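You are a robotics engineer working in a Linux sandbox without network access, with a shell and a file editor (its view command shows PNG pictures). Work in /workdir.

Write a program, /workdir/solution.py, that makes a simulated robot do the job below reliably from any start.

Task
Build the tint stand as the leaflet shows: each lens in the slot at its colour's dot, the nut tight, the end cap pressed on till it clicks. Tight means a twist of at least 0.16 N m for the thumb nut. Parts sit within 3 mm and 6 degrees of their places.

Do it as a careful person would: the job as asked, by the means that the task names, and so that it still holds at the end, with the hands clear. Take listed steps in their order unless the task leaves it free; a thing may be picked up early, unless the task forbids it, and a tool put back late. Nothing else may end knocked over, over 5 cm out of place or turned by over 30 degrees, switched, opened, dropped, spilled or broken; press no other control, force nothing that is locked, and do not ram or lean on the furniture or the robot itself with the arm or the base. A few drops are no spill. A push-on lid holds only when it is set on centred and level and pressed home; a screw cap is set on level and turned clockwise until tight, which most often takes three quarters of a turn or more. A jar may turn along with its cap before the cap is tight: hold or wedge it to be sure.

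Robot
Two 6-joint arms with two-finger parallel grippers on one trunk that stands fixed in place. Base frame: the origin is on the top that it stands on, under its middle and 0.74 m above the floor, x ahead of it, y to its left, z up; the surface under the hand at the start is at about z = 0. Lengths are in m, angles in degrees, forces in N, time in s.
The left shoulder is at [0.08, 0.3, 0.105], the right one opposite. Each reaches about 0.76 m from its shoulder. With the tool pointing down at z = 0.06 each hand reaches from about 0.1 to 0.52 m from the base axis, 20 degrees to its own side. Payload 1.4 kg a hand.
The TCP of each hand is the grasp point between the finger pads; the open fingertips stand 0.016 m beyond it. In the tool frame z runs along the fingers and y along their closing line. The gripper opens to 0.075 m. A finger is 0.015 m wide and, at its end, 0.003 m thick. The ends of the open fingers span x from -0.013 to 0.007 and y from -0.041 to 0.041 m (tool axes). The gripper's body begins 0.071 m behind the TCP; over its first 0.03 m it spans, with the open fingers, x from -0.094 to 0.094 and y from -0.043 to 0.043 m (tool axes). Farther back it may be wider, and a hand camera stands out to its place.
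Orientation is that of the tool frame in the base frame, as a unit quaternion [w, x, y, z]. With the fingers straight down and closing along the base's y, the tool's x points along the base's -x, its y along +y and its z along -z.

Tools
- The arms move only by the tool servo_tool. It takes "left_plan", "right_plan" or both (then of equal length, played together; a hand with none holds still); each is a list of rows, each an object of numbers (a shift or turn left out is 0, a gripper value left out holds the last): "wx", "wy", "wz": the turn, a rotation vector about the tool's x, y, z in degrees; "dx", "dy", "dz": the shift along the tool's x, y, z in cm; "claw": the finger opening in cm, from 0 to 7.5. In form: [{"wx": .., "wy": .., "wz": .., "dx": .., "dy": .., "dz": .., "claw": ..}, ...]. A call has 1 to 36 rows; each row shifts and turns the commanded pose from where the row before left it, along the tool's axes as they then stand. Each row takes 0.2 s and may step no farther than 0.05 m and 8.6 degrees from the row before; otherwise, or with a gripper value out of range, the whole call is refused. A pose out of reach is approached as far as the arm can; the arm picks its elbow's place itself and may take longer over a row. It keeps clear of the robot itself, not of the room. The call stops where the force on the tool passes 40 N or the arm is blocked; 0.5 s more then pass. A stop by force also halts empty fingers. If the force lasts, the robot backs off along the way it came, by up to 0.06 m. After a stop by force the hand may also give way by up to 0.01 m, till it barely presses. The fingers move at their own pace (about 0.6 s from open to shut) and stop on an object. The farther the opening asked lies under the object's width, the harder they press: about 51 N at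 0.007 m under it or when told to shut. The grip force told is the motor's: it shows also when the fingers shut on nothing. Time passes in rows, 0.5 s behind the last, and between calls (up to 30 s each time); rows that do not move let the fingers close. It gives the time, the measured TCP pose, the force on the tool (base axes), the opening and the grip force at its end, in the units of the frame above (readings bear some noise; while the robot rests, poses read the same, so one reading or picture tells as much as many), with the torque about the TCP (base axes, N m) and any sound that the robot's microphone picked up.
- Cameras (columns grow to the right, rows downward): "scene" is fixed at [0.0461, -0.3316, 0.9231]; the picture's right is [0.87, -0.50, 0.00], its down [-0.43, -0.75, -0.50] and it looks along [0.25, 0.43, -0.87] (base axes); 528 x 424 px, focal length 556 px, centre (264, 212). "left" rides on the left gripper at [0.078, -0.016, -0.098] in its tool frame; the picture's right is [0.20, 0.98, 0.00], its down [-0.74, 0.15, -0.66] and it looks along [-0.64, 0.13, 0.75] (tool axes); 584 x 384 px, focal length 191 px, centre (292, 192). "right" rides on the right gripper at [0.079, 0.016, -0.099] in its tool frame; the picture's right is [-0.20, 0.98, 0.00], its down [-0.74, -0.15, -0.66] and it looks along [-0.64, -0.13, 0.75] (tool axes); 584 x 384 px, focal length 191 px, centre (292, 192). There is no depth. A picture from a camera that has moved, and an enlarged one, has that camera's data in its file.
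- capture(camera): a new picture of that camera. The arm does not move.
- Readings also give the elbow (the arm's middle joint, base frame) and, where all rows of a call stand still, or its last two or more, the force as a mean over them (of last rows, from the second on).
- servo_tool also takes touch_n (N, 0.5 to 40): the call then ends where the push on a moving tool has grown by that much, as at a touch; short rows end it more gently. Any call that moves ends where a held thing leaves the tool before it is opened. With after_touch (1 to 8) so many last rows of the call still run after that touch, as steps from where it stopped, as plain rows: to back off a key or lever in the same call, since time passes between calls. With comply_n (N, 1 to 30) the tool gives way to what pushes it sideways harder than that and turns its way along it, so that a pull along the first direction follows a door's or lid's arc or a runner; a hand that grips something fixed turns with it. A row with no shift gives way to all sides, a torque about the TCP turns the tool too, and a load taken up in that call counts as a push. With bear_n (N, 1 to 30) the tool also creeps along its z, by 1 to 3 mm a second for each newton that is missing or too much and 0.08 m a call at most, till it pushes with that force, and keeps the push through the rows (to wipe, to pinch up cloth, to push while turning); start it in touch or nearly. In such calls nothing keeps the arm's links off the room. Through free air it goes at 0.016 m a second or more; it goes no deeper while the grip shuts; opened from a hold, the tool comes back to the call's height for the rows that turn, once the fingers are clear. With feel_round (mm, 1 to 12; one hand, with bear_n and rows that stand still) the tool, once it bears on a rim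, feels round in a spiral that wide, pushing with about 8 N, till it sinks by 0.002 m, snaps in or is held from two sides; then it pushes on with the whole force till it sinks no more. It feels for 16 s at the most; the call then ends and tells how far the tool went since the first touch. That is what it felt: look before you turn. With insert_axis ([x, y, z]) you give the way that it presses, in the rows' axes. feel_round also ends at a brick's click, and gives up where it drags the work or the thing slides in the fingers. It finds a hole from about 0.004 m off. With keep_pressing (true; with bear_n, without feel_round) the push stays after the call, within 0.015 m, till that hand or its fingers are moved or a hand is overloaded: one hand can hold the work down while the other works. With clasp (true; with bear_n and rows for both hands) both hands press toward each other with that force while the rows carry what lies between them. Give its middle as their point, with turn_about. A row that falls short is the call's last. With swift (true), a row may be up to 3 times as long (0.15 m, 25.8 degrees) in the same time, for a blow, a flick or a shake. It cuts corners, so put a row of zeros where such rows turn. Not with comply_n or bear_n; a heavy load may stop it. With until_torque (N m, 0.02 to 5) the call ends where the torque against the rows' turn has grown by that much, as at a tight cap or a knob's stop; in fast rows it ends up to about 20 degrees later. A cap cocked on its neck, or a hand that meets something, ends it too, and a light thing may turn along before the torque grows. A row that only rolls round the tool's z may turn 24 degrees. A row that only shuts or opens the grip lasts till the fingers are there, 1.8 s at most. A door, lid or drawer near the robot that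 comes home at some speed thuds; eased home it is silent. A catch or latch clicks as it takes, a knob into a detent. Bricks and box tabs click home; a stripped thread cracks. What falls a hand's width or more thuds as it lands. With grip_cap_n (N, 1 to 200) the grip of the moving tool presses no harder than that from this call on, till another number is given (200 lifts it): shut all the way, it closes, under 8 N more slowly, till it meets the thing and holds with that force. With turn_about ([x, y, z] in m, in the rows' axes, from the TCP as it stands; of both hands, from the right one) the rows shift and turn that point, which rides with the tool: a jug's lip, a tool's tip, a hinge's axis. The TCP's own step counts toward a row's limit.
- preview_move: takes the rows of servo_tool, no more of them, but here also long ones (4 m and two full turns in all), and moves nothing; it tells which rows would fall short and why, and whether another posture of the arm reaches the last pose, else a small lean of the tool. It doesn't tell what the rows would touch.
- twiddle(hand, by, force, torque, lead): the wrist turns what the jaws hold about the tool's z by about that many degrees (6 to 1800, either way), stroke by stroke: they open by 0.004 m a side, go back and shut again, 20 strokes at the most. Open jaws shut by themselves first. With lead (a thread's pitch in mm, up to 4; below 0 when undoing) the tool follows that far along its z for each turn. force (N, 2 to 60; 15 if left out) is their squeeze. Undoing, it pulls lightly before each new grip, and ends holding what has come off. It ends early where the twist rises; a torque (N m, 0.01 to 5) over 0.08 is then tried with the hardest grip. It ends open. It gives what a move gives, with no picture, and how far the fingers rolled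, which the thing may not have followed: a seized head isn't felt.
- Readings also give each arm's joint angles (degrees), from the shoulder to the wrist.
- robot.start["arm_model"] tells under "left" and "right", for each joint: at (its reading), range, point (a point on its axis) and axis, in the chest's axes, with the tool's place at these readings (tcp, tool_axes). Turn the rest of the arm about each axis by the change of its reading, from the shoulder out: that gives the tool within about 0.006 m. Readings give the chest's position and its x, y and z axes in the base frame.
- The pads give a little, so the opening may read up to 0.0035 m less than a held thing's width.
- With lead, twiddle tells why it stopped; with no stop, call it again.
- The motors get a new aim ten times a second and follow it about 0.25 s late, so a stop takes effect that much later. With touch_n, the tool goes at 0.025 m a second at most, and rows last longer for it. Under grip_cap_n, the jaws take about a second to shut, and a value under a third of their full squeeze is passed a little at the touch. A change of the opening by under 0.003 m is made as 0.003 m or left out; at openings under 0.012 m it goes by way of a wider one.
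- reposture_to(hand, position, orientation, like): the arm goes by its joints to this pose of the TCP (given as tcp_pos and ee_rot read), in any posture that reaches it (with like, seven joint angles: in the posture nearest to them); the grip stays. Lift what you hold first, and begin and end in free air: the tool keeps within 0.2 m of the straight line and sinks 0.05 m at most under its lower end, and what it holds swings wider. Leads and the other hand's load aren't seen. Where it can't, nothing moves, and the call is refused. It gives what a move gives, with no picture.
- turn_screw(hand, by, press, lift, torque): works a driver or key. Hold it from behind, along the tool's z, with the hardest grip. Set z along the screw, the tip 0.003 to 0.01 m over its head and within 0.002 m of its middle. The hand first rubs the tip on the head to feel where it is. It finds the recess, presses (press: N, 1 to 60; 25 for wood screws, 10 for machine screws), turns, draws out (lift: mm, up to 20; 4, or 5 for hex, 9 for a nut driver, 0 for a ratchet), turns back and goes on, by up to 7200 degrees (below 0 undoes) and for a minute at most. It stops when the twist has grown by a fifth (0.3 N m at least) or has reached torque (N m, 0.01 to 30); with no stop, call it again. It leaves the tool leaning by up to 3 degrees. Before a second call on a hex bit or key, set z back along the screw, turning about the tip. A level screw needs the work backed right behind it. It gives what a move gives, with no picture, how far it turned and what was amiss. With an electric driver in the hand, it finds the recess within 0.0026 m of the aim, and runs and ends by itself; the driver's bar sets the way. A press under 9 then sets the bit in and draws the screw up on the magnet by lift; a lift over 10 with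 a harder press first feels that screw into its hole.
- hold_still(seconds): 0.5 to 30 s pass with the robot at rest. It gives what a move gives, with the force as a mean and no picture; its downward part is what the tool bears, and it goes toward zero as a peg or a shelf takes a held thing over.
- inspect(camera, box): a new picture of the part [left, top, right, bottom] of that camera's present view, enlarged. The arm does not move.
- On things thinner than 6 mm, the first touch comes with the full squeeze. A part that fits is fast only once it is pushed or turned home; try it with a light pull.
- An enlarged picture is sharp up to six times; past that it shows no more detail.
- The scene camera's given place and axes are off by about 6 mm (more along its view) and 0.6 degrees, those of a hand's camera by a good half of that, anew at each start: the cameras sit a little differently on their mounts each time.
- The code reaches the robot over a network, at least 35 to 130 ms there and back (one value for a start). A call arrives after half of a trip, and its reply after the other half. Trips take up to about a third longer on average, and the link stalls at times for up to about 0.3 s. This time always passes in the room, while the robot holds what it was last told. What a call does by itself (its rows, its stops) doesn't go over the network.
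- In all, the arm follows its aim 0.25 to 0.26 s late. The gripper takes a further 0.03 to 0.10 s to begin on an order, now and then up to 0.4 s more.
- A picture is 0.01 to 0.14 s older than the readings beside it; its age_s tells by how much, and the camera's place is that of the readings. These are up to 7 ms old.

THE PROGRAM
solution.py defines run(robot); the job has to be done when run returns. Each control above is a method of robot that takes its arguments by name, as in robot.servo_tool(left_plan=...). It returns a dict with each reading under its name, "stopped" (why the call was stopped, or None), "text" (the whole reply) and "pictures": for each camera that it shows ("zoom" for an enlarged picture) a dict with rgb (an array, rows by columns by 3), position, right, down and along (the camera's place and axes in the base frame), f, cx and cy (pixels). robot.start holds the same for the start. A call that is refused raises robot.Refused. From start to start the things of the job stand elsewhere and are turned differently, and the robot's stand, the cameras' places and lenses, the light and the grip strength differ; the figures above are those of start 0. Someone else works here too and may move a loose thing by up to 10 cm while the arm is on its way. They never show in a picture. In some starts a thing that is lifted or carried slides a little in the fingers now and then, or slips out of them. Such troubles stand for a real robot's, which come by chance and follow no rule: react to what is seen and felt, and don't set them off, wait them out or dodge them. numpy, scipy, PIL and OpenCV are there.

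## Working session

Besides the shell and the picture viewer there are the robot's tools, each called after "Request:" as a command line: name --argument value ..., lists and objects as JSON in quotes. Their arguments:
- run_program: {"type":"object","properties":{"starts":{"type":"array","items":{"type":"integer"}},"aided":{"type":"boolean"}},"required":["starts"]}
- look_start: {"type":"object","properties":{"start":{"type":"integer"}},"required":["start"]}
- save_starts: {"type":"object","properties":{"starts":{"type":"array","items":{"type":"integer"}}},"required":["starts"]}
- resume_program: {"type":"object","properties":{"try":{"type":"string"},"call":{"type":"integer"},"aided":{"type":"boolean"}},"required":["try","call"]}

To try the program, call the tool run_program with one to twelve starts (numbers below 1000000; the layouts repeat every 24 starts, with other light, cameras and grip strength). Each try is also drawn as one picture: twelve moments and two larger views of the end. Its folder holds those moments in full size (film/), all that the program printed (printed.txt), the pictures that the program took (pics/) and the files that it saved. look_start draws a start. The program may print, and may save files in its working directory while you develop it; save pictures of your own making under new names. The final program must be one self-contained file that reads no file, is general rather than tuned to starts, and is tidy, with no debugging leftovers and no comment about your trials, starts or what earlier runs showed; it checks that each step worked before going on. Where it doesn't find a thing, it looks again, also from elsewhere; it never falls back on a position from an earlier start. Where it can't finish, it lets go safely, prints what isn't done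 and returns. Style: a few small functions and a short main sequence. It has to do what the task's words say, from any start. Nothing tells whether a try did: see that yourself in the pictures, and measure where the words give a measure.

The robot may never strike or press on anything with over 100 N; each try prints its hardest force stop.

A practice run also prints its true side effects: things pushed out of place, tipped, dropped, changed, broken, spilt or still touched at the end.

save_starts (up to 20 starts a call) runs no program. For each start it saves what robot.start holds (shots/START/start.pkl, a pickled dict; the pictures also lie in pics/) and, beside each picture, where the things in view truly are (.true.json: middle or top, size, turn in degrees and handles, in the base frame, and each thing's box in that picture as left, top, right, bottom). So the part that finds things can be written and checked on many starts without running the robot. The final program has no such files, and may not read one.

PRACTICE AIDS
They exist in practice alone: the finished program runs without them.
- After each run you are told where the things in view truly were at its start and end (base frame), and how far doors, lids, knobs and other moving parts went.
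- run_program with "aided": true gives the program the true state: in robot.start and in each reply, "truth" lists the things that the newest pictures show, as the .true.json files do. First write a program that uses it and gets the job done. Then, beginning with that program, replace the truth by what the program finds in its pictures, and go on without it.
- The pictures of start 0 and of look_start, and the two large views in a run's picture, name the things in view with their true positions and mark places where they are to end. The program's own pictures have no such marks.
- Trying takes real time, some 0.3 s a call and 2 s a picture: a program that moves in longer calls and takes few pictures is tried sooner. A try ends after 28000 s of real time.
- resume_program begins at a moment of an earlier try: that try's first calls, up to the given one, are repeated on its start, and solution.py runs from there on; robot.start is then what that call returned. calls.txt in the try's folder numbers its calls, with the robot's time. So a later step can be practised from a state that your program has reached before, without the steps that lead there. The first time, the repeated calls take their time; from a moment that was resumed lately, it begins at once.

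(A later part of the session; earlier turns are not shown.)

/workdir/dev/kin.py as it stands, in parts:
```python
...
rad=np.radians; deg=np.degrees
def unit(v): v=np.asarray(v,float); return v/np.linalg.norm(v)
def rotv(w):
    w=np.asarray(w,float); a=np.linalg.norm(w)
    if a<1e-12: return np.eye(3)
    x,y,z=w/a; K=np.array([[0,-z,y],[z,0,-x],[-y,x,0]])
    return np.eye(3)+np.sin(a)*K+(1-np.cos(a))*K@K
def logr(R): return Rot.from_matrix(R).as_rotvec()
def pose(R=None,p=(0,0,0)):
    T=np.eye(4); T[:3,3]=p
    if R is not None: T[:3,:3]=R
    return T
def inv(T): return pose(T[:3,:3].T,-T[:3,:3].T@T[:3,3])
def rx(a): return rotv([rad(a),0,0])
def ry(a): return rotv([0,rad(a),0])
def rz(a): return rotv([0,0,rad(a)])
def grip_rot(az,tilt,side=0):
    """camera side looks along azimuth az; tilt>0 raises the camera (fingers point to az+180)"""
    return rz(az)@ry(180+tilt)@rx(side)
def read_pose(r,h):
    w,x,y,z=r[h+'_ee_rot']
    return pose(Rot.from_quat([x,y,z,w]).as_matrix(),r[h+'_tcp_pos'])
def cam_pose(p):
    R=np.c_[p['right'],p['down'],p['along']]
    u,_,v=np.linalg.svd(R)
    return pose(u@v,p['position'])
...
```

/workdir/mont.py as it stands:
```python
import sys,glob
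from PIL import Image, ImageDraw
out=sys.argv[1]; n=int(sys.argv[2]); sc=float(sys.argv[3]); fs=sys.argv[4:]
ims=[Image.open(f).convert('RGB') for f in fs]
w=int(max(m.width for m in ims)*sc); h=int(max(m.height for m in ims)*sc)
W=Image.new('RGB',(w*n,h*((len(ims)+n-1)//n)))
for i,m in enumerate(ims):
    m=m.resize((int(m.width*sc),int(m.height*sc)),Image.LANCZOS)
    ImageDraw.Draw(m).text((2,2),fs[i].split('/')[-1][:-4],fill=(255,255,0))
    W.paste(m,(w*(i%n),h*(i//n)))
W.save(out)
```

```bash
cd /workdir; cat >> dev/kin.py <<'E'
TOOL=np.array([0.044,0,0.1662])
SIDE={'left':1,'right':-1}
LO=np.array([-148,-88,2,-88,-88,-118.]); HI=np.array([148,118,175,88,88,118.])
FLIP=ry(180)
def base(h): return np.array([0.06,0.3*SIDE[h],0.105])
def joints(r,h):
    a=r[h+'_joint angles']; s=SIDE[h]
    return np.array([-s*a[0],a[1],a[3],a[4],s*(a[5]-90),s*a[6]])
def chain(h,q):
    R1=rz(q[0]); sh=base(h)+R1@[0.02,0,0]
    el=sh+R1@ry(q[1])@[0,0,0.264]
    j4=el+R1@ry(q[1]+q[2]-90)@[0.245,0,0.06]
    R4=R1@ry(q[1]+q[2]+q[3]-180); wc=j4+R4@[0,0,-0.074]
    R5=R4@rx(q[4]); R=R5@rz(q[5])@FLIP
    pts=np.array([base(h),sh,el,j4,wc,wc]); ax=np.array([[0,0,1],R1[:,1],R1[:,1],R1[:,1],R4[:,0],R5[:,2]])
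    return pose(R,wc+R@TOOL),pts,ax
def fk(h,q): return chain(h,q)[0]
def ik(h,T):
    wc=T[:3,3]-T[:3,:3]@TOOL-base(h)
    q1=deg(np.arctan2(wc[1],wc[0]))
    M=rz(-q1)@T[:3,:3]@FLIP
    q5=deg(np.arcsin(np.clip(-M[1,2],-1,1))); a=np.arctan2(M[0,2],M[2,2]); q6=deg(np.arctan2(M[1,0],M[1,1]))
    x=np.hypot(wc[0],wc[1])-0.02+0.074*np.sin(a); z=wc[2]+0.074*np.cos(a)
    d=np.hypot(x,z); l3=np.hypot(0.245,0.06)
    c=(d*d-0.264**2-l3**2)/(2*0.264*l3)
    if abs(c)>1: return None
    b=np.arccos(c)
    q2=deg(np.arctan2(x,z)-np.arctan2(l3*np.sin(b),0.264+l3*np.cos(b)))
    q3=deg(b+np.arctan2(0.06,0.245))
    return np.array([q1,q2,q3,deg(a)+180-q2-q3,q5,q6])
def margin(q): return -99 if q is None else min((q-LO).min(),(HI-q).min())
E
cat > dev/mot.py <<'E'
from kin import *
import pickle
np.set_printoptions(precision=4,suppress=True,linewidth=170)
class Bot:
    def __init__(s,robot):
        s.robot=robot; s.r=robot.start; s.log=[]
        s.cmd={h:read_pose(s.r,h) for h in SIDE}
    def T(s,h): return read_pose(s.r,h)
    def q(s,h): return joints(s.r,h)
    def rows(s,h,poses,claw=None):
        out=[];T=s.cmd[h]
        for P in poses:
            D=inv(T)@P; w=deg(logr(D[:3,:3])); d=D[:3,3]*100
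            row=dict(zip(['wx','wy','wz','dx','dy','dz'],map(float,np.r_[w,d])))
            if claw is not None: row['claw']=claw*100
            out.append(row);T=P
        return out
    def play(s,h,poses,claw=None,**kw):
        for i in range(0,len(poses),36):
            part=poses[i:i+36]
            s.r=s.robot.servo_tool(**{h+'_plan':s.rows(h,part,claw)},**kw)
            if s.r['stopped'] or 'out of reach' in s.r['text']:
                print('  STOP',s.r['stopped'],[l for l in s.r['text'].split('\n') if 'reach' in l])
                s.cmd[h]=s.T(h); return False
            s.cmd[h]=part[-1]
        return True
    def line(s,h,T,step=0.04,turn=8,**kw):
        A=s.cmd[h]; w=logr(A[:3,:3].T@T[:3,:3]); d=T[:3,3]-A[:3,3]
        n=max(1,int(np.ceil(max(np.linalg.norm(d)/step,deg(np.linalg.norm(w))/turn))))
        return s.play(h,[pose(A[:3,:3]@rotv(w*k/n),A[:3,3]+d*k/n) for k in range(1,n+1)],**kw)
    def jmove(s,h,T,**kw):
        a=ik(h,s.cmd[h]);b=ik(h,T)
        assert margin(b)>0,(b,)
        n=1
        while True:
            P=[s.cmd[h]]+[fk(h,a+(b-a)*k/n) for k in range(1,n+1)]
            if all(np.linalg.norm(x[:3,3]-y[:3,3])<0.045 and deg(np.linalg.norm(logr(x[:3,:3].T@y[:3,:3])))<8.3 for x,y in zip(P,P[1:])): break
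            n+=1
        return s.play(h,P[1:],**kw)
    def grip(s,h,w,**kw):
        s.r=s.robot.servo_tool(**{h+'_plan':[{'claw':w*100}]},**kw); return s.r[h+'_grip_width']
    def pic(s,cam,box=None,tag=''):
        r=s.robot.capture(camera=cam) if box is None else s.robot.inspect(camera=cam,box=[float(b) for b in box])
        p=next(iter(r['pictures'].values()))
        p=dict(p,tag=tag,cam=cam,r={k:v for k,v in s.r.items() if k not in('pictures','text','arm_model')},cmd=dict(s.cmd),truth=r.get('truth'))
        s.log.append(p); return p
    def save(s): pickle.dump(s.log,open('log.pkl','wb'))
def proj(p,X):
    d=(np.asarray(X)-p['position'])@np.c_[p['right'],p['down'],p['along']]
    return d[...,:2]/d[...,2:]*p['f']+[p['cx'],p['cy']]
def box_at(p,X,rad_m):
    u=proj(p,X); h=rad_m*p['f']/((np.asarray(X)-p['position'])@p['along'])
    H,W=p['rgb'].shape[:2]; w=h*W/H
    return [max(0,u[0]-w),max(0,u[1]-h),min(W,u[0]+w),min(H,u[1]+h)]
E
cat > solution.py <<'E'
import sys; sys.path.insert(0,'/workdir/dev')
from mot import *
def run(robot):
    b=Bot(robot); sc=robot.start['pictures']['scene']
    for h in SIDE: print(b.q(h), ik(h,b.T(h)), fk(h,b.q(h))[:3,3], b.T(h)[:3,3])
    h='right'
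    for az,tilt in [(180,0),(140,0),(95,0),(225,0),(265,0)]:
        T=pose(grip_rot(az+180,tilt),[0.25,-0.42,0.12])
        T=pose(rz(az-180)@FLIP,[0.25,-0.42,0.12])
        print(ik(h,T))
        if margin(ik(h,T))<1: continue
        b.jmove(h,T)
        b.pic('scene',box_at(sc,T[:3,3]+[0,0,0.085],0.12))
    b.grip(h,0.0)
    b.pic('scene',box_at(sc,T[:3,3]+[0,0,0.085],0.12))
    b.pic('right')
    b.pic('right',[220,110,380,230])
    b.grip(h,0.02)
    b.pic('right',[220,110,380,230])
    b.save()
E
```

```text
(no output)
```

Request:
run_program --starts '[9]'

```text
start 9: the program ran to its end; ended at 13 s after 16 calls; force stops 0; side effects: none; picture: runs/006_start9/film.png
truly, at the start (base frame, m): spindle base middle [0.442, -0.181, 0.1], turned -167.0 degrees; foot collar middle [0.61, -0.396, 0.007], turned 126.0 degrees; sample lens middle [0.438, -0.439, 0.031], turned -89.0 degrees; sample lens middle [0.393, 0.162, 0.031], turned -90.0 degrees; sample lens middle [0.389, -0.382, 0.031], turned -89.0 degrees; sample lens middle [0.441, 0.221, 0.031], turned -90.0 degrees; sample lens middle [0.436, -0.323, 0.031], turned -89.0 degrees; sample lens middle [0.393, 0.278, 0.031], turned -90.0 degrees; sample lens middle [0.39, -0.44, 0.031], turned -89.0 degrees; sample lens middle [0.441, 0.279, 0.031], turned -90.0 degrees; large tier middle [0.252, 0.135, 0.015], turned -68.0 degrees; sample lens middle [0.388, -0.324, 0.031], turned -89.0 degrees; sample lens middle [0.393, 0.22, 0.031], turned -90.0 degrees; sample lens middle [0.441, 0.163, 0.031], turned -90.0 degrees; sample lens middle [0.437, -0.381, 0.031], turned -89.0 degrees; small tier middle [0.163, -0.091, 0.015], turned -62.0 degrees
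truly, at the end (base frame, m): spindle base middle [0.442, -0.181, 0.1], turned -167.0 degrees; foot collar middle [0.61, -0.396, 0.007], turned 126.0 degrees; sample lens middle [0.438, -0.439, 0.031], turned -89.0 degrees; sample lens middle [0.393, 0.162, 0.031], turned -90.0 degrees; sample lens middle [0.389, -0.382, 0.031], turned -89.0 degrees; sample lens middle [0.441, 0.221, 0.031], turned -90.0 degrees; sample lens middle [0.436, -0.323, 0.031], turned -89.0 degrees; sample lens middle [0.393, 0.278, 0.031], turned -90.0 degrees; sample lens middle [0.39, -0.44, 0.031], turned -89.0 degrees; sample lens middle [0.441, 0.279, 0.031], turned -90.0 degrees; large tier middle [0.252, 0.135, 0.015], turned -68.0 degrees; sample lens middle [0.388, -0.324, 0.031], turned -89.0 degrees; sample lens middle [0.393, 0.22, 0.031], turned -90.0 degrees; sample lens middle [0.441, 0.163, 0.031], turned -90.0 degrees; sample lens middle [0.437, -0.381, 0.031], turned -89.0 degrees; small tier middle [0.163, -0.091, 0.015], turned -62.0 degrees
[-0.3 24.8 73.  81.7 -0.4  0.8] [-0.2131 24.8313 73.0257 81.6811 -0.4548  0.6733] [0.3997 0.2964 0.1303] [0.3997 0.2969 0.13  ]
[ 0.2 24.9 72.8 81.9  0.5 -0.8] [ 0.2428 24.9408 72.75   81.9616  0.4555 -0.7026] [ 0.3997 -0.2967  0.1306] [ 0.3996 -0.2967  0.1306]
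[-27.1497  -1.979  107.7033  74.2757   0.      27.1497]
[-33.5383  -0.8029 106.5571  74.2458  -0.      -6.4617]
[-40.2051  -3.9771 109.5927  74.3844  -0.     -44.7949]
[-21.9001  -7.3651 112.6302  74.7349   0.      66.9001]
[-21.4524 -14.0242 117.9964  76.0277   0.     106.4524]
```

```bash
cd /workdir; python3 mont.py pics/m1.png 3 1 runs/006_start9/pics/0{01,02,03,04,05,06,07,08,09}*.png
```

```text
Traceback (most recent call last):
  File "/workdir/mont.py", line 4, in <module>
    ims=[Image.open(f).convert('RGB') for f in fs]
         ~~~~~~~~~~^^^
FileNotFoundError: [Errno 2] No such file or directory: 'runs/006_start9/pics/001*.png'
```

View /workdir/pics/m1.png

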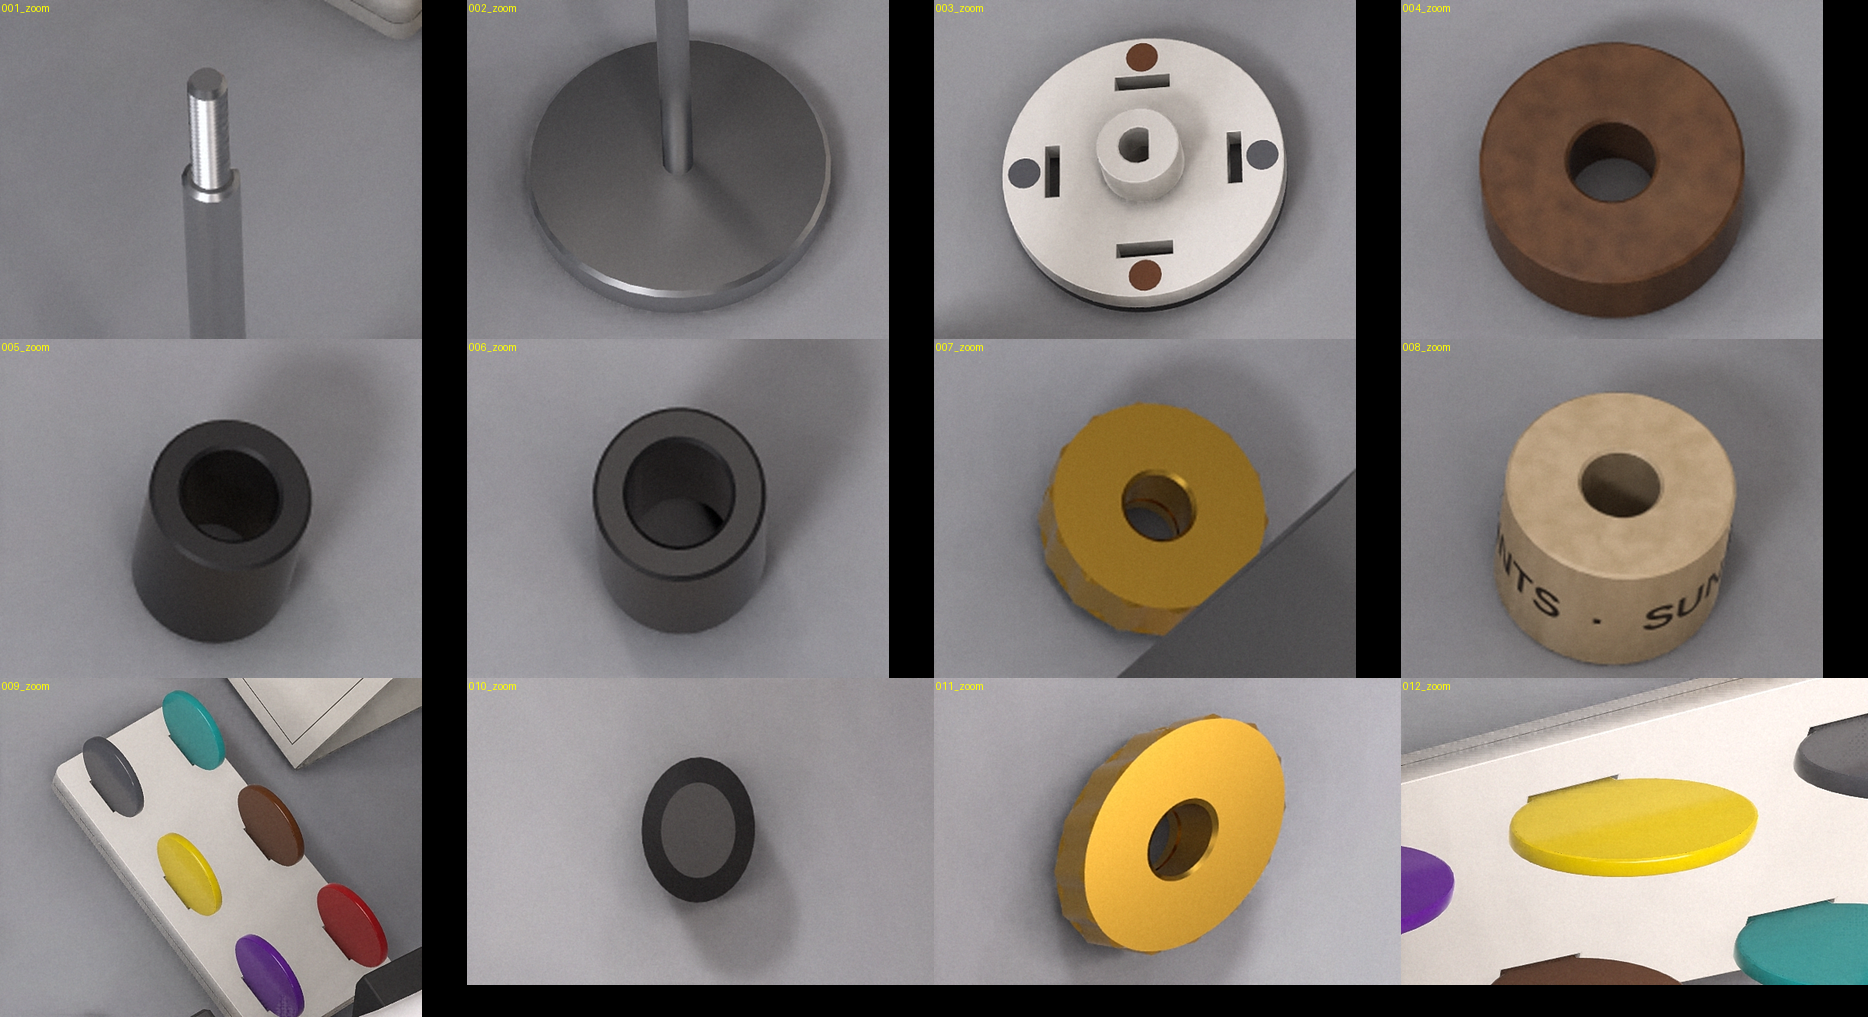

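```bash
cd /workdir; python3 mont.py pics/m2.png 3 0.9 $(ls runs/006_start9/pics/*.png | grep -v 000_)
```

```text
(no output)
```

View /workdir/pics/m2.png

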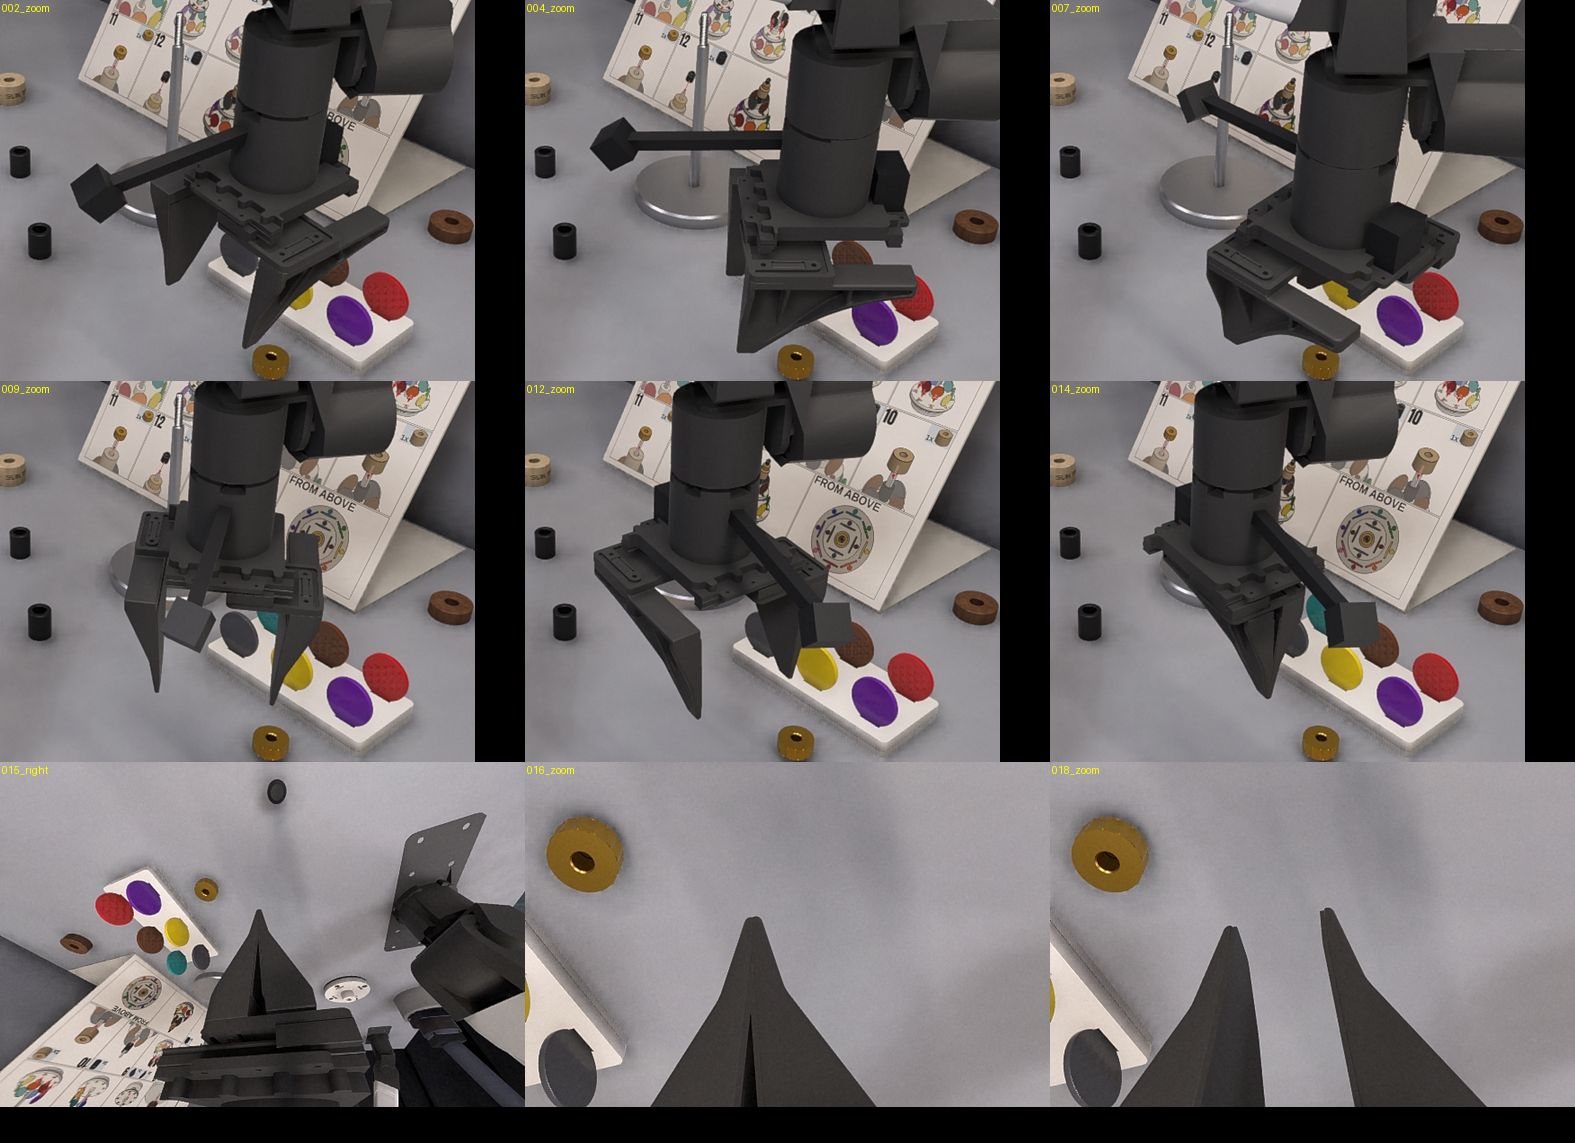

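```bash
cd /workdir; cat >> dev/kin.py <<'E'
def tool_rot(az,tilt,side=0):
    """tilt>0 raises the camera; az=0: camera toward the robot"""
    return rz(az)@ry(tilt)@rx(side)@FLIP
CAM={'left':pose(rotv(rad([-34.35,-27.98,74.70])),[0.0788,-0.016,-0.0995]),'right':pose(rotv(rad([-29.52,-36.25,96.84])),[0.0788,0.016,-0.0995])}
E
cat > solution.py <<'E'
import sys; sys.path.insert(0,'/workdir/dev')
from mot import *
def run(robot):
    b=Bot(robot); sc=robot.start['pictures']['scene']
    tr={t['name']:t for t in robot.start['truth']}
    rng=np.random.default_rng(0)
    sp=np.array(tr['spindle base']['centre'])
    X=np.array(tr['large tier']['centre'])
    b.pic('scene',box_at(sc,X,0.09))
    b.pic('scene',box_at(sc,X,0.03))
    for h,name,r0 in [('left','large tier',0.078),('right','small tier',0.048)]:
        X=np.array(tr[name]['centre']); n=0
        b.grip(h,0.0)
        while n<(36 if h=='left' else 30):
            T=pose(tool_rot(rng.uniform(-130,130),rng.uniform(-35,30),rng.uniform(-15,15)),[X[0]+rng.uniform(-.15,.2),X[1]+rng.uniform(-.2,.2),rng.uniform(0.11,0.22)])
            q=ik(h,T)
            if margin(q)<3: continue
            a=ik(h,b.cmd[h]); ok=True
            for k in np.linspace(0.1,1,10):
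                P=fk(h,a+(q-a)*k)
                for pt in [(0,0,0.016),(0.08,0,-0.1),(-0.094,0,-0.055),(-0.044,0,-0.16)]:
                    w=P[:3,:3]@pt+P[:3,3]
                    if w[2]<0.085 or np.hypot(*(w-sp)[:2])<0.1 or w[0]>0.46 or w[0]<0.1 or (np.hypot(*(w-base(h))[:2])<0.13): ok=False
            C=T@CAM[h]; d=inv(C)[:3]@np.r_[X,1]; u=d[:2]/d[2]*190.8+[292,192]; hh=r0*190.8/d[2]
            if not ok or d[2]<0.1 or d[2]>0.3 or u[1]-hh<10 or u[1]+hh>150+0.45*abs(u[0]-292) or abs(u[0]-292)>170: continue
            b.jmove(h,T); C=b.T(h)@CAM[h]
            p=dict(position=C[:3,3],right=C[:3,0],down=C[:3,1],along=C[:3,2],f=190.8,cx=292,cy=192,rgb=np.zeros((384,584)))
            b.pic(h,box_at(p,X,r0*1.25+0.015),tag=name); n+=1
    b.save()
E
```

```text
(no output)
```

Request:
run_program --starts '[11]' --aided true

```text
start 11: the simulator could not run this start; take another
```

```bash
cd /workdir; ls runs; ls -la runs/007*; tail -5 runs/007*/printed.txt; tail -3 runs/007*/calls.txt; ls runs/007*/pics | tail -3
```

```text
002_start1
003_start1
004_start0
005_start0
006_start9
007_start11
total 20
drwxr-xr-x 4 agent agent 4096 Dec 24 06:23 .
drwxr-xr-x 8 agent agent 4096 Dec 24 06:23 ..
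drwxr-xr-x 2 agent agent 4096 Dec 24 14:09 .link
drwxr-xr-x 2 agent agent 4096 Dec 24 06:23 pics
-rw-r--r-- 1 agent agent    0 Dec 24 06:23 printed.txt
-rw-r--r-- 1 agent agent 1643 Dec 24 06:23 solution.py
001_zoom.png
002_zoom.json
002_zoom.pngtail: cannot open 'runs/007*/calls.txt' for reading: No such file or directory
```

```bash
cd /workdir; ps aux --sort=-%cpu | head -4 | cut -c1-150; cat >> dev/mot.py <<'E'
def watchdog(sec):
    import threading,os,signal,sys
    def boom(*a): raise TimeoutError('watchdog')
    try: signal.signal(signal.SIGALRM,boom); signal.alarm(int(sec))
    except ValueError: print('no alarm')
    t=threading.Timer(sec+30,lambda:(sys.stdout.flush(),os._exit(3))); t.daemon=True; t.start()
E
cat > dev/gen1.py <<'E'
from mot import *
import collections
rng=np.random.default_rng(0)
sp=np.array([0.198,-0.064,0]); out={}
for h,X,r0 in [('left',np.array([0.216,0.155,0.015]),0.078),('right',np.array([0.23,-0.33,0.015]),0.048)]:
    cur=pose(FLIP,[0.4,0.297*SIDE[h],0.13]); L=[]; why=collections.Counter()
    for it in range(150000):
        T=pose(tool_rot(rng.uniform(-130,130),rng.uniform(-35,30),rng.uniform(-15,15)),[X[0]+rng.uniform(-.15,.2),X[1]+rng.uniform(-.2,.2),rng.uniform(0.11,0.22)])
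        C=T@CAM[h]; d=inv(C)[:3]@np.r_[X,1]; u=d[:2]/d[2]*190.8+[292,192]; hh=r0*190.8/d[2]
        if d[2]<0.1 or d[2]>0.3 or u[1]-hh<10 or u[1]+hh>175+0.6*abs(u[0]-292) or abs(u[0]-292)>200: why['view']+=1; continue
        q=ik(h,T)
        if margin(q)<3: why['ik']+=1; continue
        a=ik(h,cur); ok=True
        for k in np.linspace(0.1,1,10):
            P=fk(h,a+(q-a)*k)
            for pt in [(0,0,0.016),(0.08,0,-0.1),(-0.094,0,-0.055),(-0.044,0,-0.16)]:
                w=P[:3,:3]@pt+P[:3,3]
                if w[2]<0.085 or np.hypot(*(w-sp)[:2])<0.08 or (w[0]>0.46 and abs(w[1])<0.22) or w[0]<0.08 or (np.hypot(*(w-base(h))[:2])<0.12): ok=False
        if not ok: why['path']+=1; continue
        L.append(T); cur=T
        if len(L)>=32: break
    print(h,len(L),why); out[h]=L
    Q=np.array([ik(h,T) for T in L]); print(Q.min(0),Q.max(0))
pickle.dump(out,open('/workdir/dev/poses1.pkl','wb'))
E
cd dev; timeout 200 python3 gen1.py
```

```text
USER       PID %CPU %MEM    VSZ   RSS TTY      STAT START   TIME COMMAND
root         1  0.2  0.3  64948 12644 ?        S<Ll 06:13   1:05 /process_api --firecracker-init --addr 0.0.0.0:2024 --max-ws-buffer-size 32768 --bloc
root      1245  0.1  0.0      0     0 ?        I    14:09   0:00 [kdamond.0]
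left 32 Counter({'view': 763, 'ik': 151, 'path': 22})
[ -67.7329  -24.6905   76.4228   56.7517  -30.0617 -101.8199] [ 31.3401  25.5256 120.3459  84.2974  22.9574 106.1274]
right 32 Counter({'view': 374, 'ik': 139, 'path': 16})
[ -54.0712  -21.998    86.6048   59.1331  -35.6669 -113.0622] [ 32.6125  18.8593 119.9801  84.9014  29.2218 113.5494]
```

```bash
cd /workdir; cat >> dev/mot.py <<'E'
def view(C):
    return dict(position=C[:3,3],right=C[:3,0],down=C[:3,1],along=C[:3,2],f=190.8,cx=292,cy=192,rgb=np.zeros((384,584)))
E
cat > solution.py <<'E'
import sys; sys.path.insert(0,'/workdir/dev')
from mot import *
def run(robot):
    watchdog(400)
    b=Bot(robot); sc=robot.start['pictures']['scene']
    tr={t['name']:t for t in robot.start['truth']}
    X=np.array(tr['large tier']['centre'])
    b.pic('scene',box_at(sc,X,0.09))
    b.pic('scene',box_at(sc,X,0.03))
    P=pickle.load(open('/workdir/dev/poses1.pkl','rb'))
    try:
      for h,name,r0 in [('left','large tier',0.078),('right','small tier',0.048)]:
        X=np.array(tr[name]['centre'])
        b.grip(h,0.0)
        for T in P[h]:
            b.jmove(h,T)
            b.pic(h,box_at(view(b.T(h)@CAM[h]),X,r0*1.25+0.015),tag=name)
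    finally: b.save()
E
```

```text
(no output)
```

Request:
run_program --starts '[11]' --aided true

```text
start 11: the program ran to its end; ended at 205 s after 132 calls; force stops 0; side effects: none; picture: runs/008_start11/film.png
truly, at the start (base frame, m): spindle base middle [0.198, -0.064, 0.1], turned 13.0 degrees; foot collar middle [0.562, -0.278, 0.007], turned 144.0 degrees; sample lens middle [0.447, -0.359, 0.031], turned -90.0 degrees; sample lens middle [0.422, 0.254, 0.031], turned -103.0 degrees; sample lens middle [0.399, -0.301, 0.031], turned -90.0 degrees; sample lens middle [0.482, 0.299, 0.031], turned -103.0 degrees; sample lens middle [0.447, -0.243, 0.031], turned -90.0 degrees; sample lens middle [0.449, 0.367, 0.031], turned -103.0 degrees; sample lens middle [0.399, -0.359, 0.031], turned -90.0 degrees; sample lens middle [0.496, 0.356, 0.031], turned -103.0 degrees; large tier middle [0.216, 0.155, 0.015], turned -27.0 degrees; sample lens middle [0.399, -0.243, 0.031], turned -90.0 degrees; sample lens middle [0.436, 0.31, 0.031], turned -103.0 degrees; sample lens middle [0.469, 0.243, 0.031], turned -103.0 degrees; sample lens middle [0.447, -0.301, 0.031], turned -90.0 degrees; small tier middle [0.23, -0.33, 0.015], turned -124.0 degrees
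truly, at the end (base frame, m): spindle base middle [0.198, -0.064, 0.1], turned 13.0 degrees; sample lens middle [0.422, 0.254, 0.031], turned -103.0 degrees; sample lens middle [0.399, -0.301, 0.031], turned -90.0 degrees; sample lens middle [0.482, 0.299, 0.031], turned -103.0 degrees; sample lens middle [0.447, -0.243, 0.031], turned -90.0 degrees; sample lens middle [0.449, 0.367, 0.031], turned -103.0 degrees; sample lens middle [0.496, 0.356, 0.031], turned -103.0 degrees; large tier middle [0.216, 0.155, 0.015], turned -27.0 degrees; sample lens middle [0.399, -0.243, 0.031], turned -90.0 degrees; sample lens middle [0.436, 0.31, 0.031], turned -103.0 degrees; sample lens middle [0.469, 0.243, 0.031], turned -103.0 degrees; sample lens middle [0.447, -0.301, 0.031], turned -90.0 degrees; small tier middle [0.23, -0.33, 0.015], turned -124.0 degrees; tier spacer middle [0.379, -0.09, 0.014], turned 113.0 degrees; name drum middle [0.431, 0.095, 0.013], turned 15.0 degrees; thumb nut middle [0.342, -0.368, 0.008], turned -9.0 degrees
```

```bash
cd /workdir; fs=($(ls runs/008_start11/pics/*zoom.png)); echo ${#fs[@]}; python3 mont.py pics/m2.png 3 0.9 ${fs[0]} ${fs[1]} ${fs[2]} ${fs[5]} ${fs[9]} ${fs[40]}
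```

```text
66
```

View /workdir/pics/m2.png

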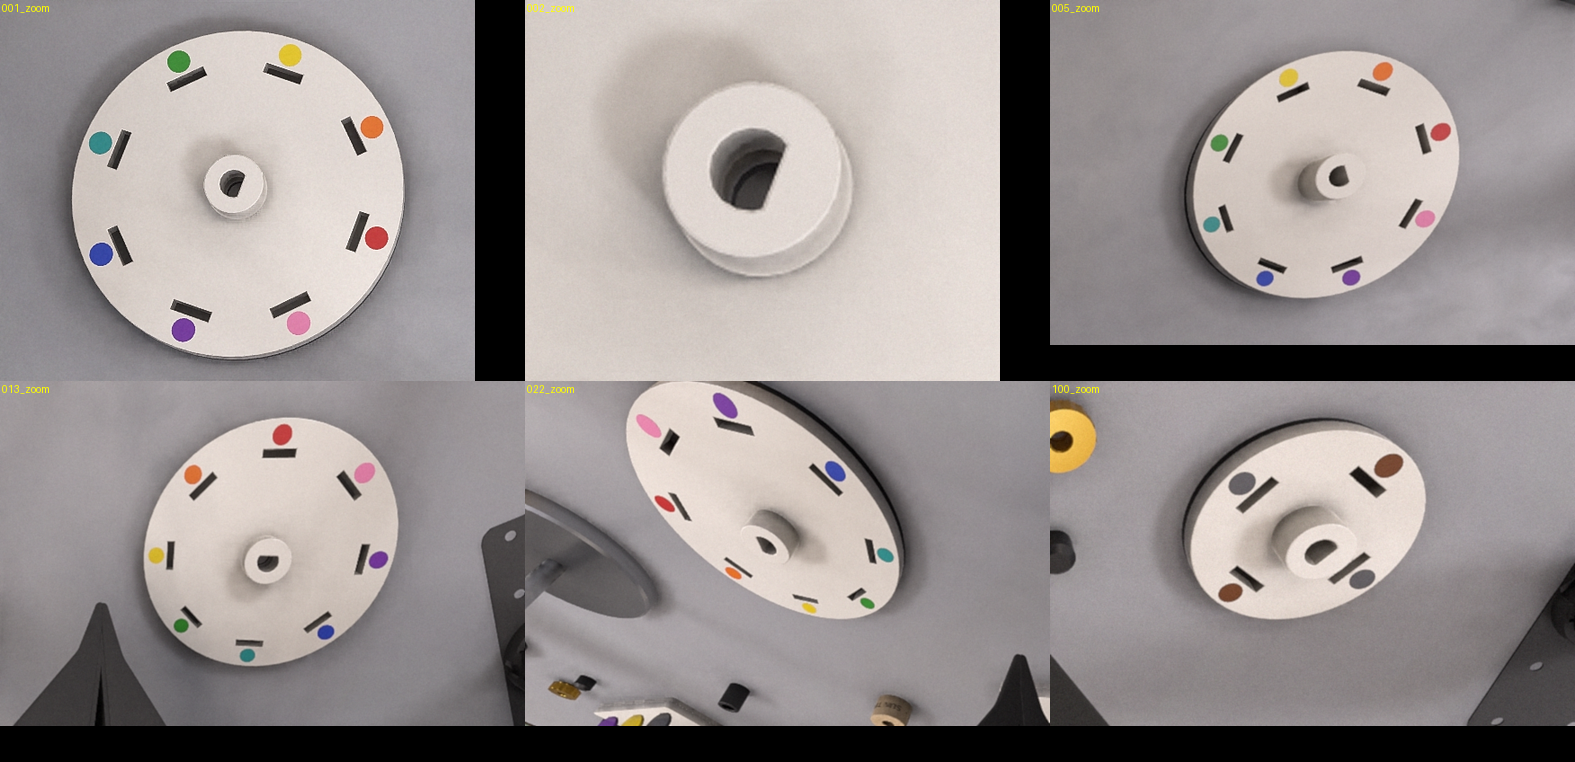

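```bash
cd /workdir/dev; cat > vis.py <<'E'
from kin import *
import cv2
def pix(p,Xc): return Xc[...,:2]/np.maximum(Xc[...,2:],1e-4)*p['f']+[p['cx']-0.5,p['cy']-0.5]
def apply(T,X): return np.asarray(X)@T[:3,:3].T+T[:3,3]
def circle(r,z,n=48,c=(0,0),a0=0,a1=360):
    a=rad(a0+(a1-a0)*(np.arange(n)+0.5)/n)
    return np.c_[c[0]+r*np.cos(a),c[1]+r*np.sin(a),np.full(n,z),-np.sin(a),np.cos(a),np.zeros(n)]
def segment(A,B,n):
    A=np.array(A,float);B=np.array(B,float);t=(np.arange(n)+1)/(n+1)
    return np.c_[A+(B-A)*t[:,None],np.tile(unit(B-A),(n,1))]
def moved(T,E): return np.c_[apply(T,E[:,:3]),E[:,3:6]@T[:3,:3].T]
def image(p,blur=0.8):
    k=('img',blur)
    if k not in p: p[k]=cv2.GaussianBlur(p['rgb'].astype(np.float32),(0,0),blur)
    return p[k]
def sample(img,U):
    s=U.shape[:-1]; U=U.reshape(-1,2).astype(np.float32); n=len(U)
    U=np.r_[U,np.zeros((-n%512,2),np.float32)].reshape(-1,512,2)
    out=cv2.remap(img,U,None,cv2.INTER_LINEAR,borderMode=cv2.BORDER_REPLICATE)
    return out.reshape((-1,)+img.shape[2:])[:n].reshape(s+img.shape[2:])
def normals(p,Ec):
    u=pix(p,Ec[:,:3]); t=pix(p,Ec[:,:3]+1e-5*Ec[:,3:6])-u
    t/=np.linalg.norm(t,axis=1,keepdims=True)+1e-12
    return u,np.c_[t[:,1],-t[:,0]]
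def find_edges(p,u,n,reach):
    s=np.arange(-reach-1,reach+1.01,0.5)
    t=np.c_[-n[:,1],n[:,0]]
    img=image(p)
    prof=sum(sample(img,u[:,None]+s[None,:,None]*n[:,None]+k*t[:,None]) for k in(-1,0,1))/3
    g=np.linalg.norm(prof[:,2:]-prof[:,:-2],axis=2); s=s[1:-1]
    peak=(g[:,1:-1]>=g[:,:-2])&(g[:,1:-1]>g[:,2:])
    score=np.where(peak,np.sqrt(g[:,1:-1])*np.exp(-0.5*(s[1:-1]/reach)**2),0)
    j=score.argmax(1)+1; i=np.arange(len(u))
    a,b,c=g[i,j-1],g[i,j],g[i,j+1]
    d=s[j]+0.25*(a-c)/np.minimum(a-2*b+c,-1e-6)
    H,W=img.shape[:2]
    ok=(score.max(1)>0)&(u[:,0]>2)&(u[:,0]<W-3)&(u[:,1]>2)&(u[:,1]<H-3)
    return np.where(ok,d,0),np.where(ok,b,0)
E
cat > cal1.py <<'E'
from vis import *
import pickle
from scipy.optimize import least_squares
np.set_printoptions(precision=4,suppress=True,linewidth=170)
L=pickle.load(open('/workdir/runs/008_start11/log.pkl','rb'))
def tier(d,n):
    R,Rd,rd,Rs,sl,sw,zt,rh,ri,fl=d
    E=[circle(R,zt,80),circle(rh,0.03,30),circle(ri,0.03,14,a0=60,a1=300),segment((fl,-.004,.03),(fl,.004,.03),4)]
    for k in range(n):
        T=pose(rz(360*k/n))
        c=[(Rs+sw/2,-sl/2,zt),(Rs+sw/2,sl/2,zt),(Rs-sw/2,sl/2,zt),(Rs-sw/2,-sl/2,zt)]
        E+=[moved(T,circle(rd,zt,14,(Rd,0)))]+[moved(T,segment(c[i],c[(i+1)%4],[6,2][i%2])) for i in range(4)]
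    return np.vstack(E)
def upd(T,x): return T@pose(rotv(x[3:6]),x[:3])
def fit(p,T,E,reaches):
    for r in reaches:
        u,n=normals(p,moved(T,E)); d,g=find_edges(p,u,n,r); tgt=u+n*d[:,None]; w=np.minimum(g/8,1)
        x=least_squares(lambda x:w*((pix(p,apply(upd(T,x),E[:,:3]))-tgt)*n).sum(1),np.zeros(6),loss='cauchy',f_scale=max(r/5,0.3),x_scale=[1e-3]*3+[1e-2]*3)
        T=upd(T,x.x)
    return T,tgt,n,w,np.mean(abs(x.fun)<0.7)
def coarse(p,T,E,n):
    lab=cv2.cvtColor(cv2.GaussianBlur(p['rgb'],(0,0),1),cv2.COLOR_RGB2LAB)[...,0]
    th,_=cv2.threshold(lab,0,255,cv2.THRESH_OTSU); 
    u=pix(p,apply(T,[0,0,0.014]))
    top=np.percentile(lab,93); m=(lab>top-22).astype(np.uint8)
    k,lb,st,ce=cv2.connectedComponentsWithStats(m)
    i=1+np.argmax(st[1:,4]*np.exp(-np.linalg.norm(ce[1:]-u,axis=1)/150))
    hull=cv2.convexHull(cv2.findNonZero((lb==i).astype(np.uint8))); M=cv2.moments(hull); c=np.array([M['m10'],M['m01']])/M['m00']
    M=cv2.moments(pix(p,apply(T,E[:80,:3])).astype(np.float32)); c0=np.array([M['m10'],M['m01']])/M['m00']
    T=T.copy(); T[:2,3]+=(c-c0)*T[2,3]/p['f']; return T
res=[]
for name,n,d,W in [('large tier',8,[.078,.069,.0055,.058,.019,.005,.014,.0135,.0063,.0035],pose(rz(-27),[0.216,0.155,0])),('small tier',4,[.048,.041,.0055,.031,.019,.005,.014,.0135,.0063,.0035],pose(rz(-124),[0.23,-0.33,0]))]:
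    P=[p for p in L if p['tag']==name]; d=np.array(d)
    if n==8:
        p=L[0]; T=inv(cam_pose(p))@W; T=fit(p,coarse(p,T,tier(d,n),n),tier(d,n),[12,8,5,3])[0]
        print('yaw check',deg(logr((cam_pose(p)@T)[:3,:3])))
    Ts=[]
    for p in P:
        T0=coarse(p,inv(cam_pose(p))@W,tier(d,n),n)
        Ts.append(max((fit(p,T0@pose(rz(a)),tier(d,n),[12,8,5,3]) for a in (-5,0,5)),key=lambda f:f[4])[0])
    for it in range(4):
        F=[fit(p,T,tier(d,n),[4,2]) for p,T in zip(P,Ts)]; Ts=[f[0] for f in F]
        good=[i for i,f in enumerate(F) if f[4]>0.55]
        def r(x):
            E=tier(np.r_[d[0],x[:9]],n)
            return np.concatenate([F[i][3]*((pix(P[i],apply(upd(Ts[i],x[9+6*k:15+6*k]),E[:,:3]))-F[i][1])*F[i][2]).sum(1) for k,i in enumerate(good[:8])])
        d[1:]=least_squares(r,np.r_[d[1:],np.zeros(6*len(good[:8]))],loss='cauchy',f_scale=0.5,x_scale=1e-3,max_nfev=12).x[:9]
        print(name,d*1000,len(good))
    print(np.array([f[4] for f in F]))
    for p,f in zip(P,F):
        if f[4]>0.6:
            h=p['cam']; C=W@inv(f[0]); res.append(dict(h=h,true=C,read=cam_pose(p),q=joints(p['r'],h),cmd=p['cmd'][h],r=p['r']))
pickle.dump(res,open('cal1.pkl','wb'))
for r in res[::3]:
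    A=r['true']@inv(CAM[r['h']]);B=r['read']@inv(CAM[r['h']])
    print(r['h'][0],r['q'].round(0),((A[:3,3]-B[:3,3])*1000).round(1),deg(logr(B[:3,:3].T@A[:3,:3])).round(1))
E
time timeout 500 python3 cal1.py
```

```text
yaw check [  0.0889  -0.0078 -27.8865]
large tier [78.     69.2919  5.4285 58.1561 18.7267  4.718  14.0892 13.7586  6.2447  3.4437] 32
large tier [78.     69.4425  5.3911 58.3008 18.6353  4.5348 14.0977 13.7556  6.2434  3.3496] 32
large tier [78.     69.5085  5.3607 58.4529 18.5821  4.3647 14.1274 13.7635  6.246   3.3608] 32
large tier [78.     69.5277  5.3548 58.7294 18.6165  3.9409 14.126  13.7655  6.2369  3.3092] 32
[0.9049 0.9185 0.875  0.7908 0.8641 0.8668 0.856  0.8478 0.837  0.856  0.894  0.875  0.8342 0.9076 0.8451 0.8804 0.8315 0.8723 0.8832 0.8505 0.8016 0.9049 0.8071 0.8587
 0.8832 0.9022 0.856  0.8995 0.9049 0.894  0.8804 0.8641]
small tier [48.     40.5885  5.3756 31.0478 18.7097  4.6668 14.2471 13.7682  6.3262  3.4713] 32
small tier [48.     40.5886  5.3826 31.0465 18.7059  4.6645 14.2529 13.7704  6.323   3.3271] 32
small tier [48.     40.5882  5.3835 31.046  18.7046  4.6644 14.2476 13.7708  6.3287  3.2533] 32
small tier [48.     40.5883  5.3825 31.0456 18.7035  4.6639 14.2512 13.7696  6.3253  3.2531] 32
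[0.9919 0.9839 0.9798 0.9879 0.9839 0.9677 0.9637 0.9839 0.9718 0.9758 0.9919 1.     0.9718 0.9839 0.9839 0.9798 0.9677 0.9758 0.9758 0.9718 0.9758 0.9798 0.9919 0.9798
 0.9798 0.9677 0.9556 0.9476 0.9839 0.9718 0.9879 0.9758]
l [ 32.  -3.  97.  75. -28.  85.] [ 19.5 -15.5   0.9] [-2.1  3.   5.7]
l [-21.   0.  97.  77. -16.  69.] [10.3 31.9  8.9] [6.  8.9 0.4]
l [ -8. -22. 120.  74.  -6. -41.] [22.1 -5.9  1.9] [ 1.1 -1.9  6.4]
l [-12.   9.  90.  78. -21. -79.] [  7.7 -25.9   4.2] [ 1.6 -1.   6.4]
l [-30.  25.  77.  84.  17. -56.] [13.9 15.7 15.5] [-1.7 -5.7 -2.1]
l [-51.  -6.  90.  79.   7.  76.] [-1.8  1.6  1.4] [ 1.5 -0.1 -2.6]
l [-25.  -5. 102.  81.  -4. -65.] [  9.7 -15.8   1.2] [-0.6 -1.3  5.8]
l [-18.  16.  85.  77.  -7.  94.] [ -8.3 -17.9   1.8] [0.6 1.2 6.4]
l [ -7.  12. 102.  58. -26.  94.] [ -7.1 -19.1   1. ] [-2.2  1.7  5.5]
l [-57.   9.  85.  83.  22. -55.] [-11.9 -17.9  -2.5] [-2.4 -3.3  4.1]
l [-24. -11. 113.  68. -12.  44.] [ -1.9 -11.    9.9] [-6.5 -6.5 -0.3]
r [-22.   4.  99.  77.  -5.  54.] [-0.1 -0.6  3.8] [-0.6 -0.3  0.7]
r [ 12.  18.  91.  77. -22.  82.] [2.8 2.8 3. ] [-0.2 -0.4  0.7]
r [-20.  -8. 105.  76.  -9. -91.] [-3.1  4.3  3.5] [0.5 0.4 0.4]
r [ 32.   1. 104.  84. -15.  74.] [2.1 1.7 2.8] [-0.4 -0.   1.1]
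r [-15.  -1. 107.  82.  -1.  41.] [ 1.4 -1.3  3.7] [-0.4 -0.6  1.2]
r [ 18.  11.  95.  78.  -4. -18.] [-0.  -1.8  4.5] [0.1 0.  0.8]
r [-11.  -1.  91.  82. -12. -99.] [-3.7  2.7  3.6] [ 0.4 -0.1  0.8]
r [-23.   1. 105.  78.  13. -64.] [-2.8  0.1  4.9] [0.2 0.2 0.8]
r [-52.  18.  92.  77.  28. -67.] [-1.6  1.2  3.3] [0.2 0.4 0.6]
r [ -5.  -7. 102.  77.  -7. -58.] [-4.3  1.4  4.1] [0.3 0.1 0.8]
r [ 18.   6. 101.  81.   3. 102.] [1.6 1.2 3.5] [-0.3 -0.2  1. ]
real	0m13.438s
user	0m18.743s
sys	0m0.412s
```

```bash
cd /workdir/dev; cat >> vis.py <<'E'
def overlay(p,Ec,scale=2,col=(0,255,0),img=None):
    if img is None: img=cv2.resize(p['rgb'],None,fx=scale,fy=scale,interpolation=cv2.INTER_CUBIC)
    for u in pix(p,Ec[:,:3]):
        if np.all(abs(u)<5000): cv2.circle(img,tuple(((u+.5)*scale-.5).round().astype(int).tolist()),1,col,-1)
    return img
def sheet(imgs,n,path,sc=1):
    h=max(i.shape[0] for i in imgs);w=max(i.shape[1] for i in imgs)
    S=np.zeros((h*((len(imgs)+n-1)//n),w*n,3),np.uint8)
    for k,i in enumerate(imgs): S[h*(k//n):h*(k//n)+i.shape[0],w*(k%n):w*(k%n)+i.shape[1]]=i
    if sc!=1: S=cv2.resize(S,None,fx=sc,fy=sc,interpolation=cv2.INTER_AREA)
    cv2.imwrite(path,S[...,::-1])
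E
cat >> cal1.py <<'E'
P=[p for p in L if p['tag']=='large tier']
E=tier([.078,.0695,.0054,.0585,.0187,.0046,.0141,.01376,.0063,.0034],8); W=pose(rz(-27),[0.216,0.155,0])
sheet([overlay(P[i],moved(inv(res[i]['true'])@W,E),1.3) for i in (0,3)],2,'/workdir/pics/m2.png')
E
python3 cal1.py >/dev/null
```

```text
(no output)
```

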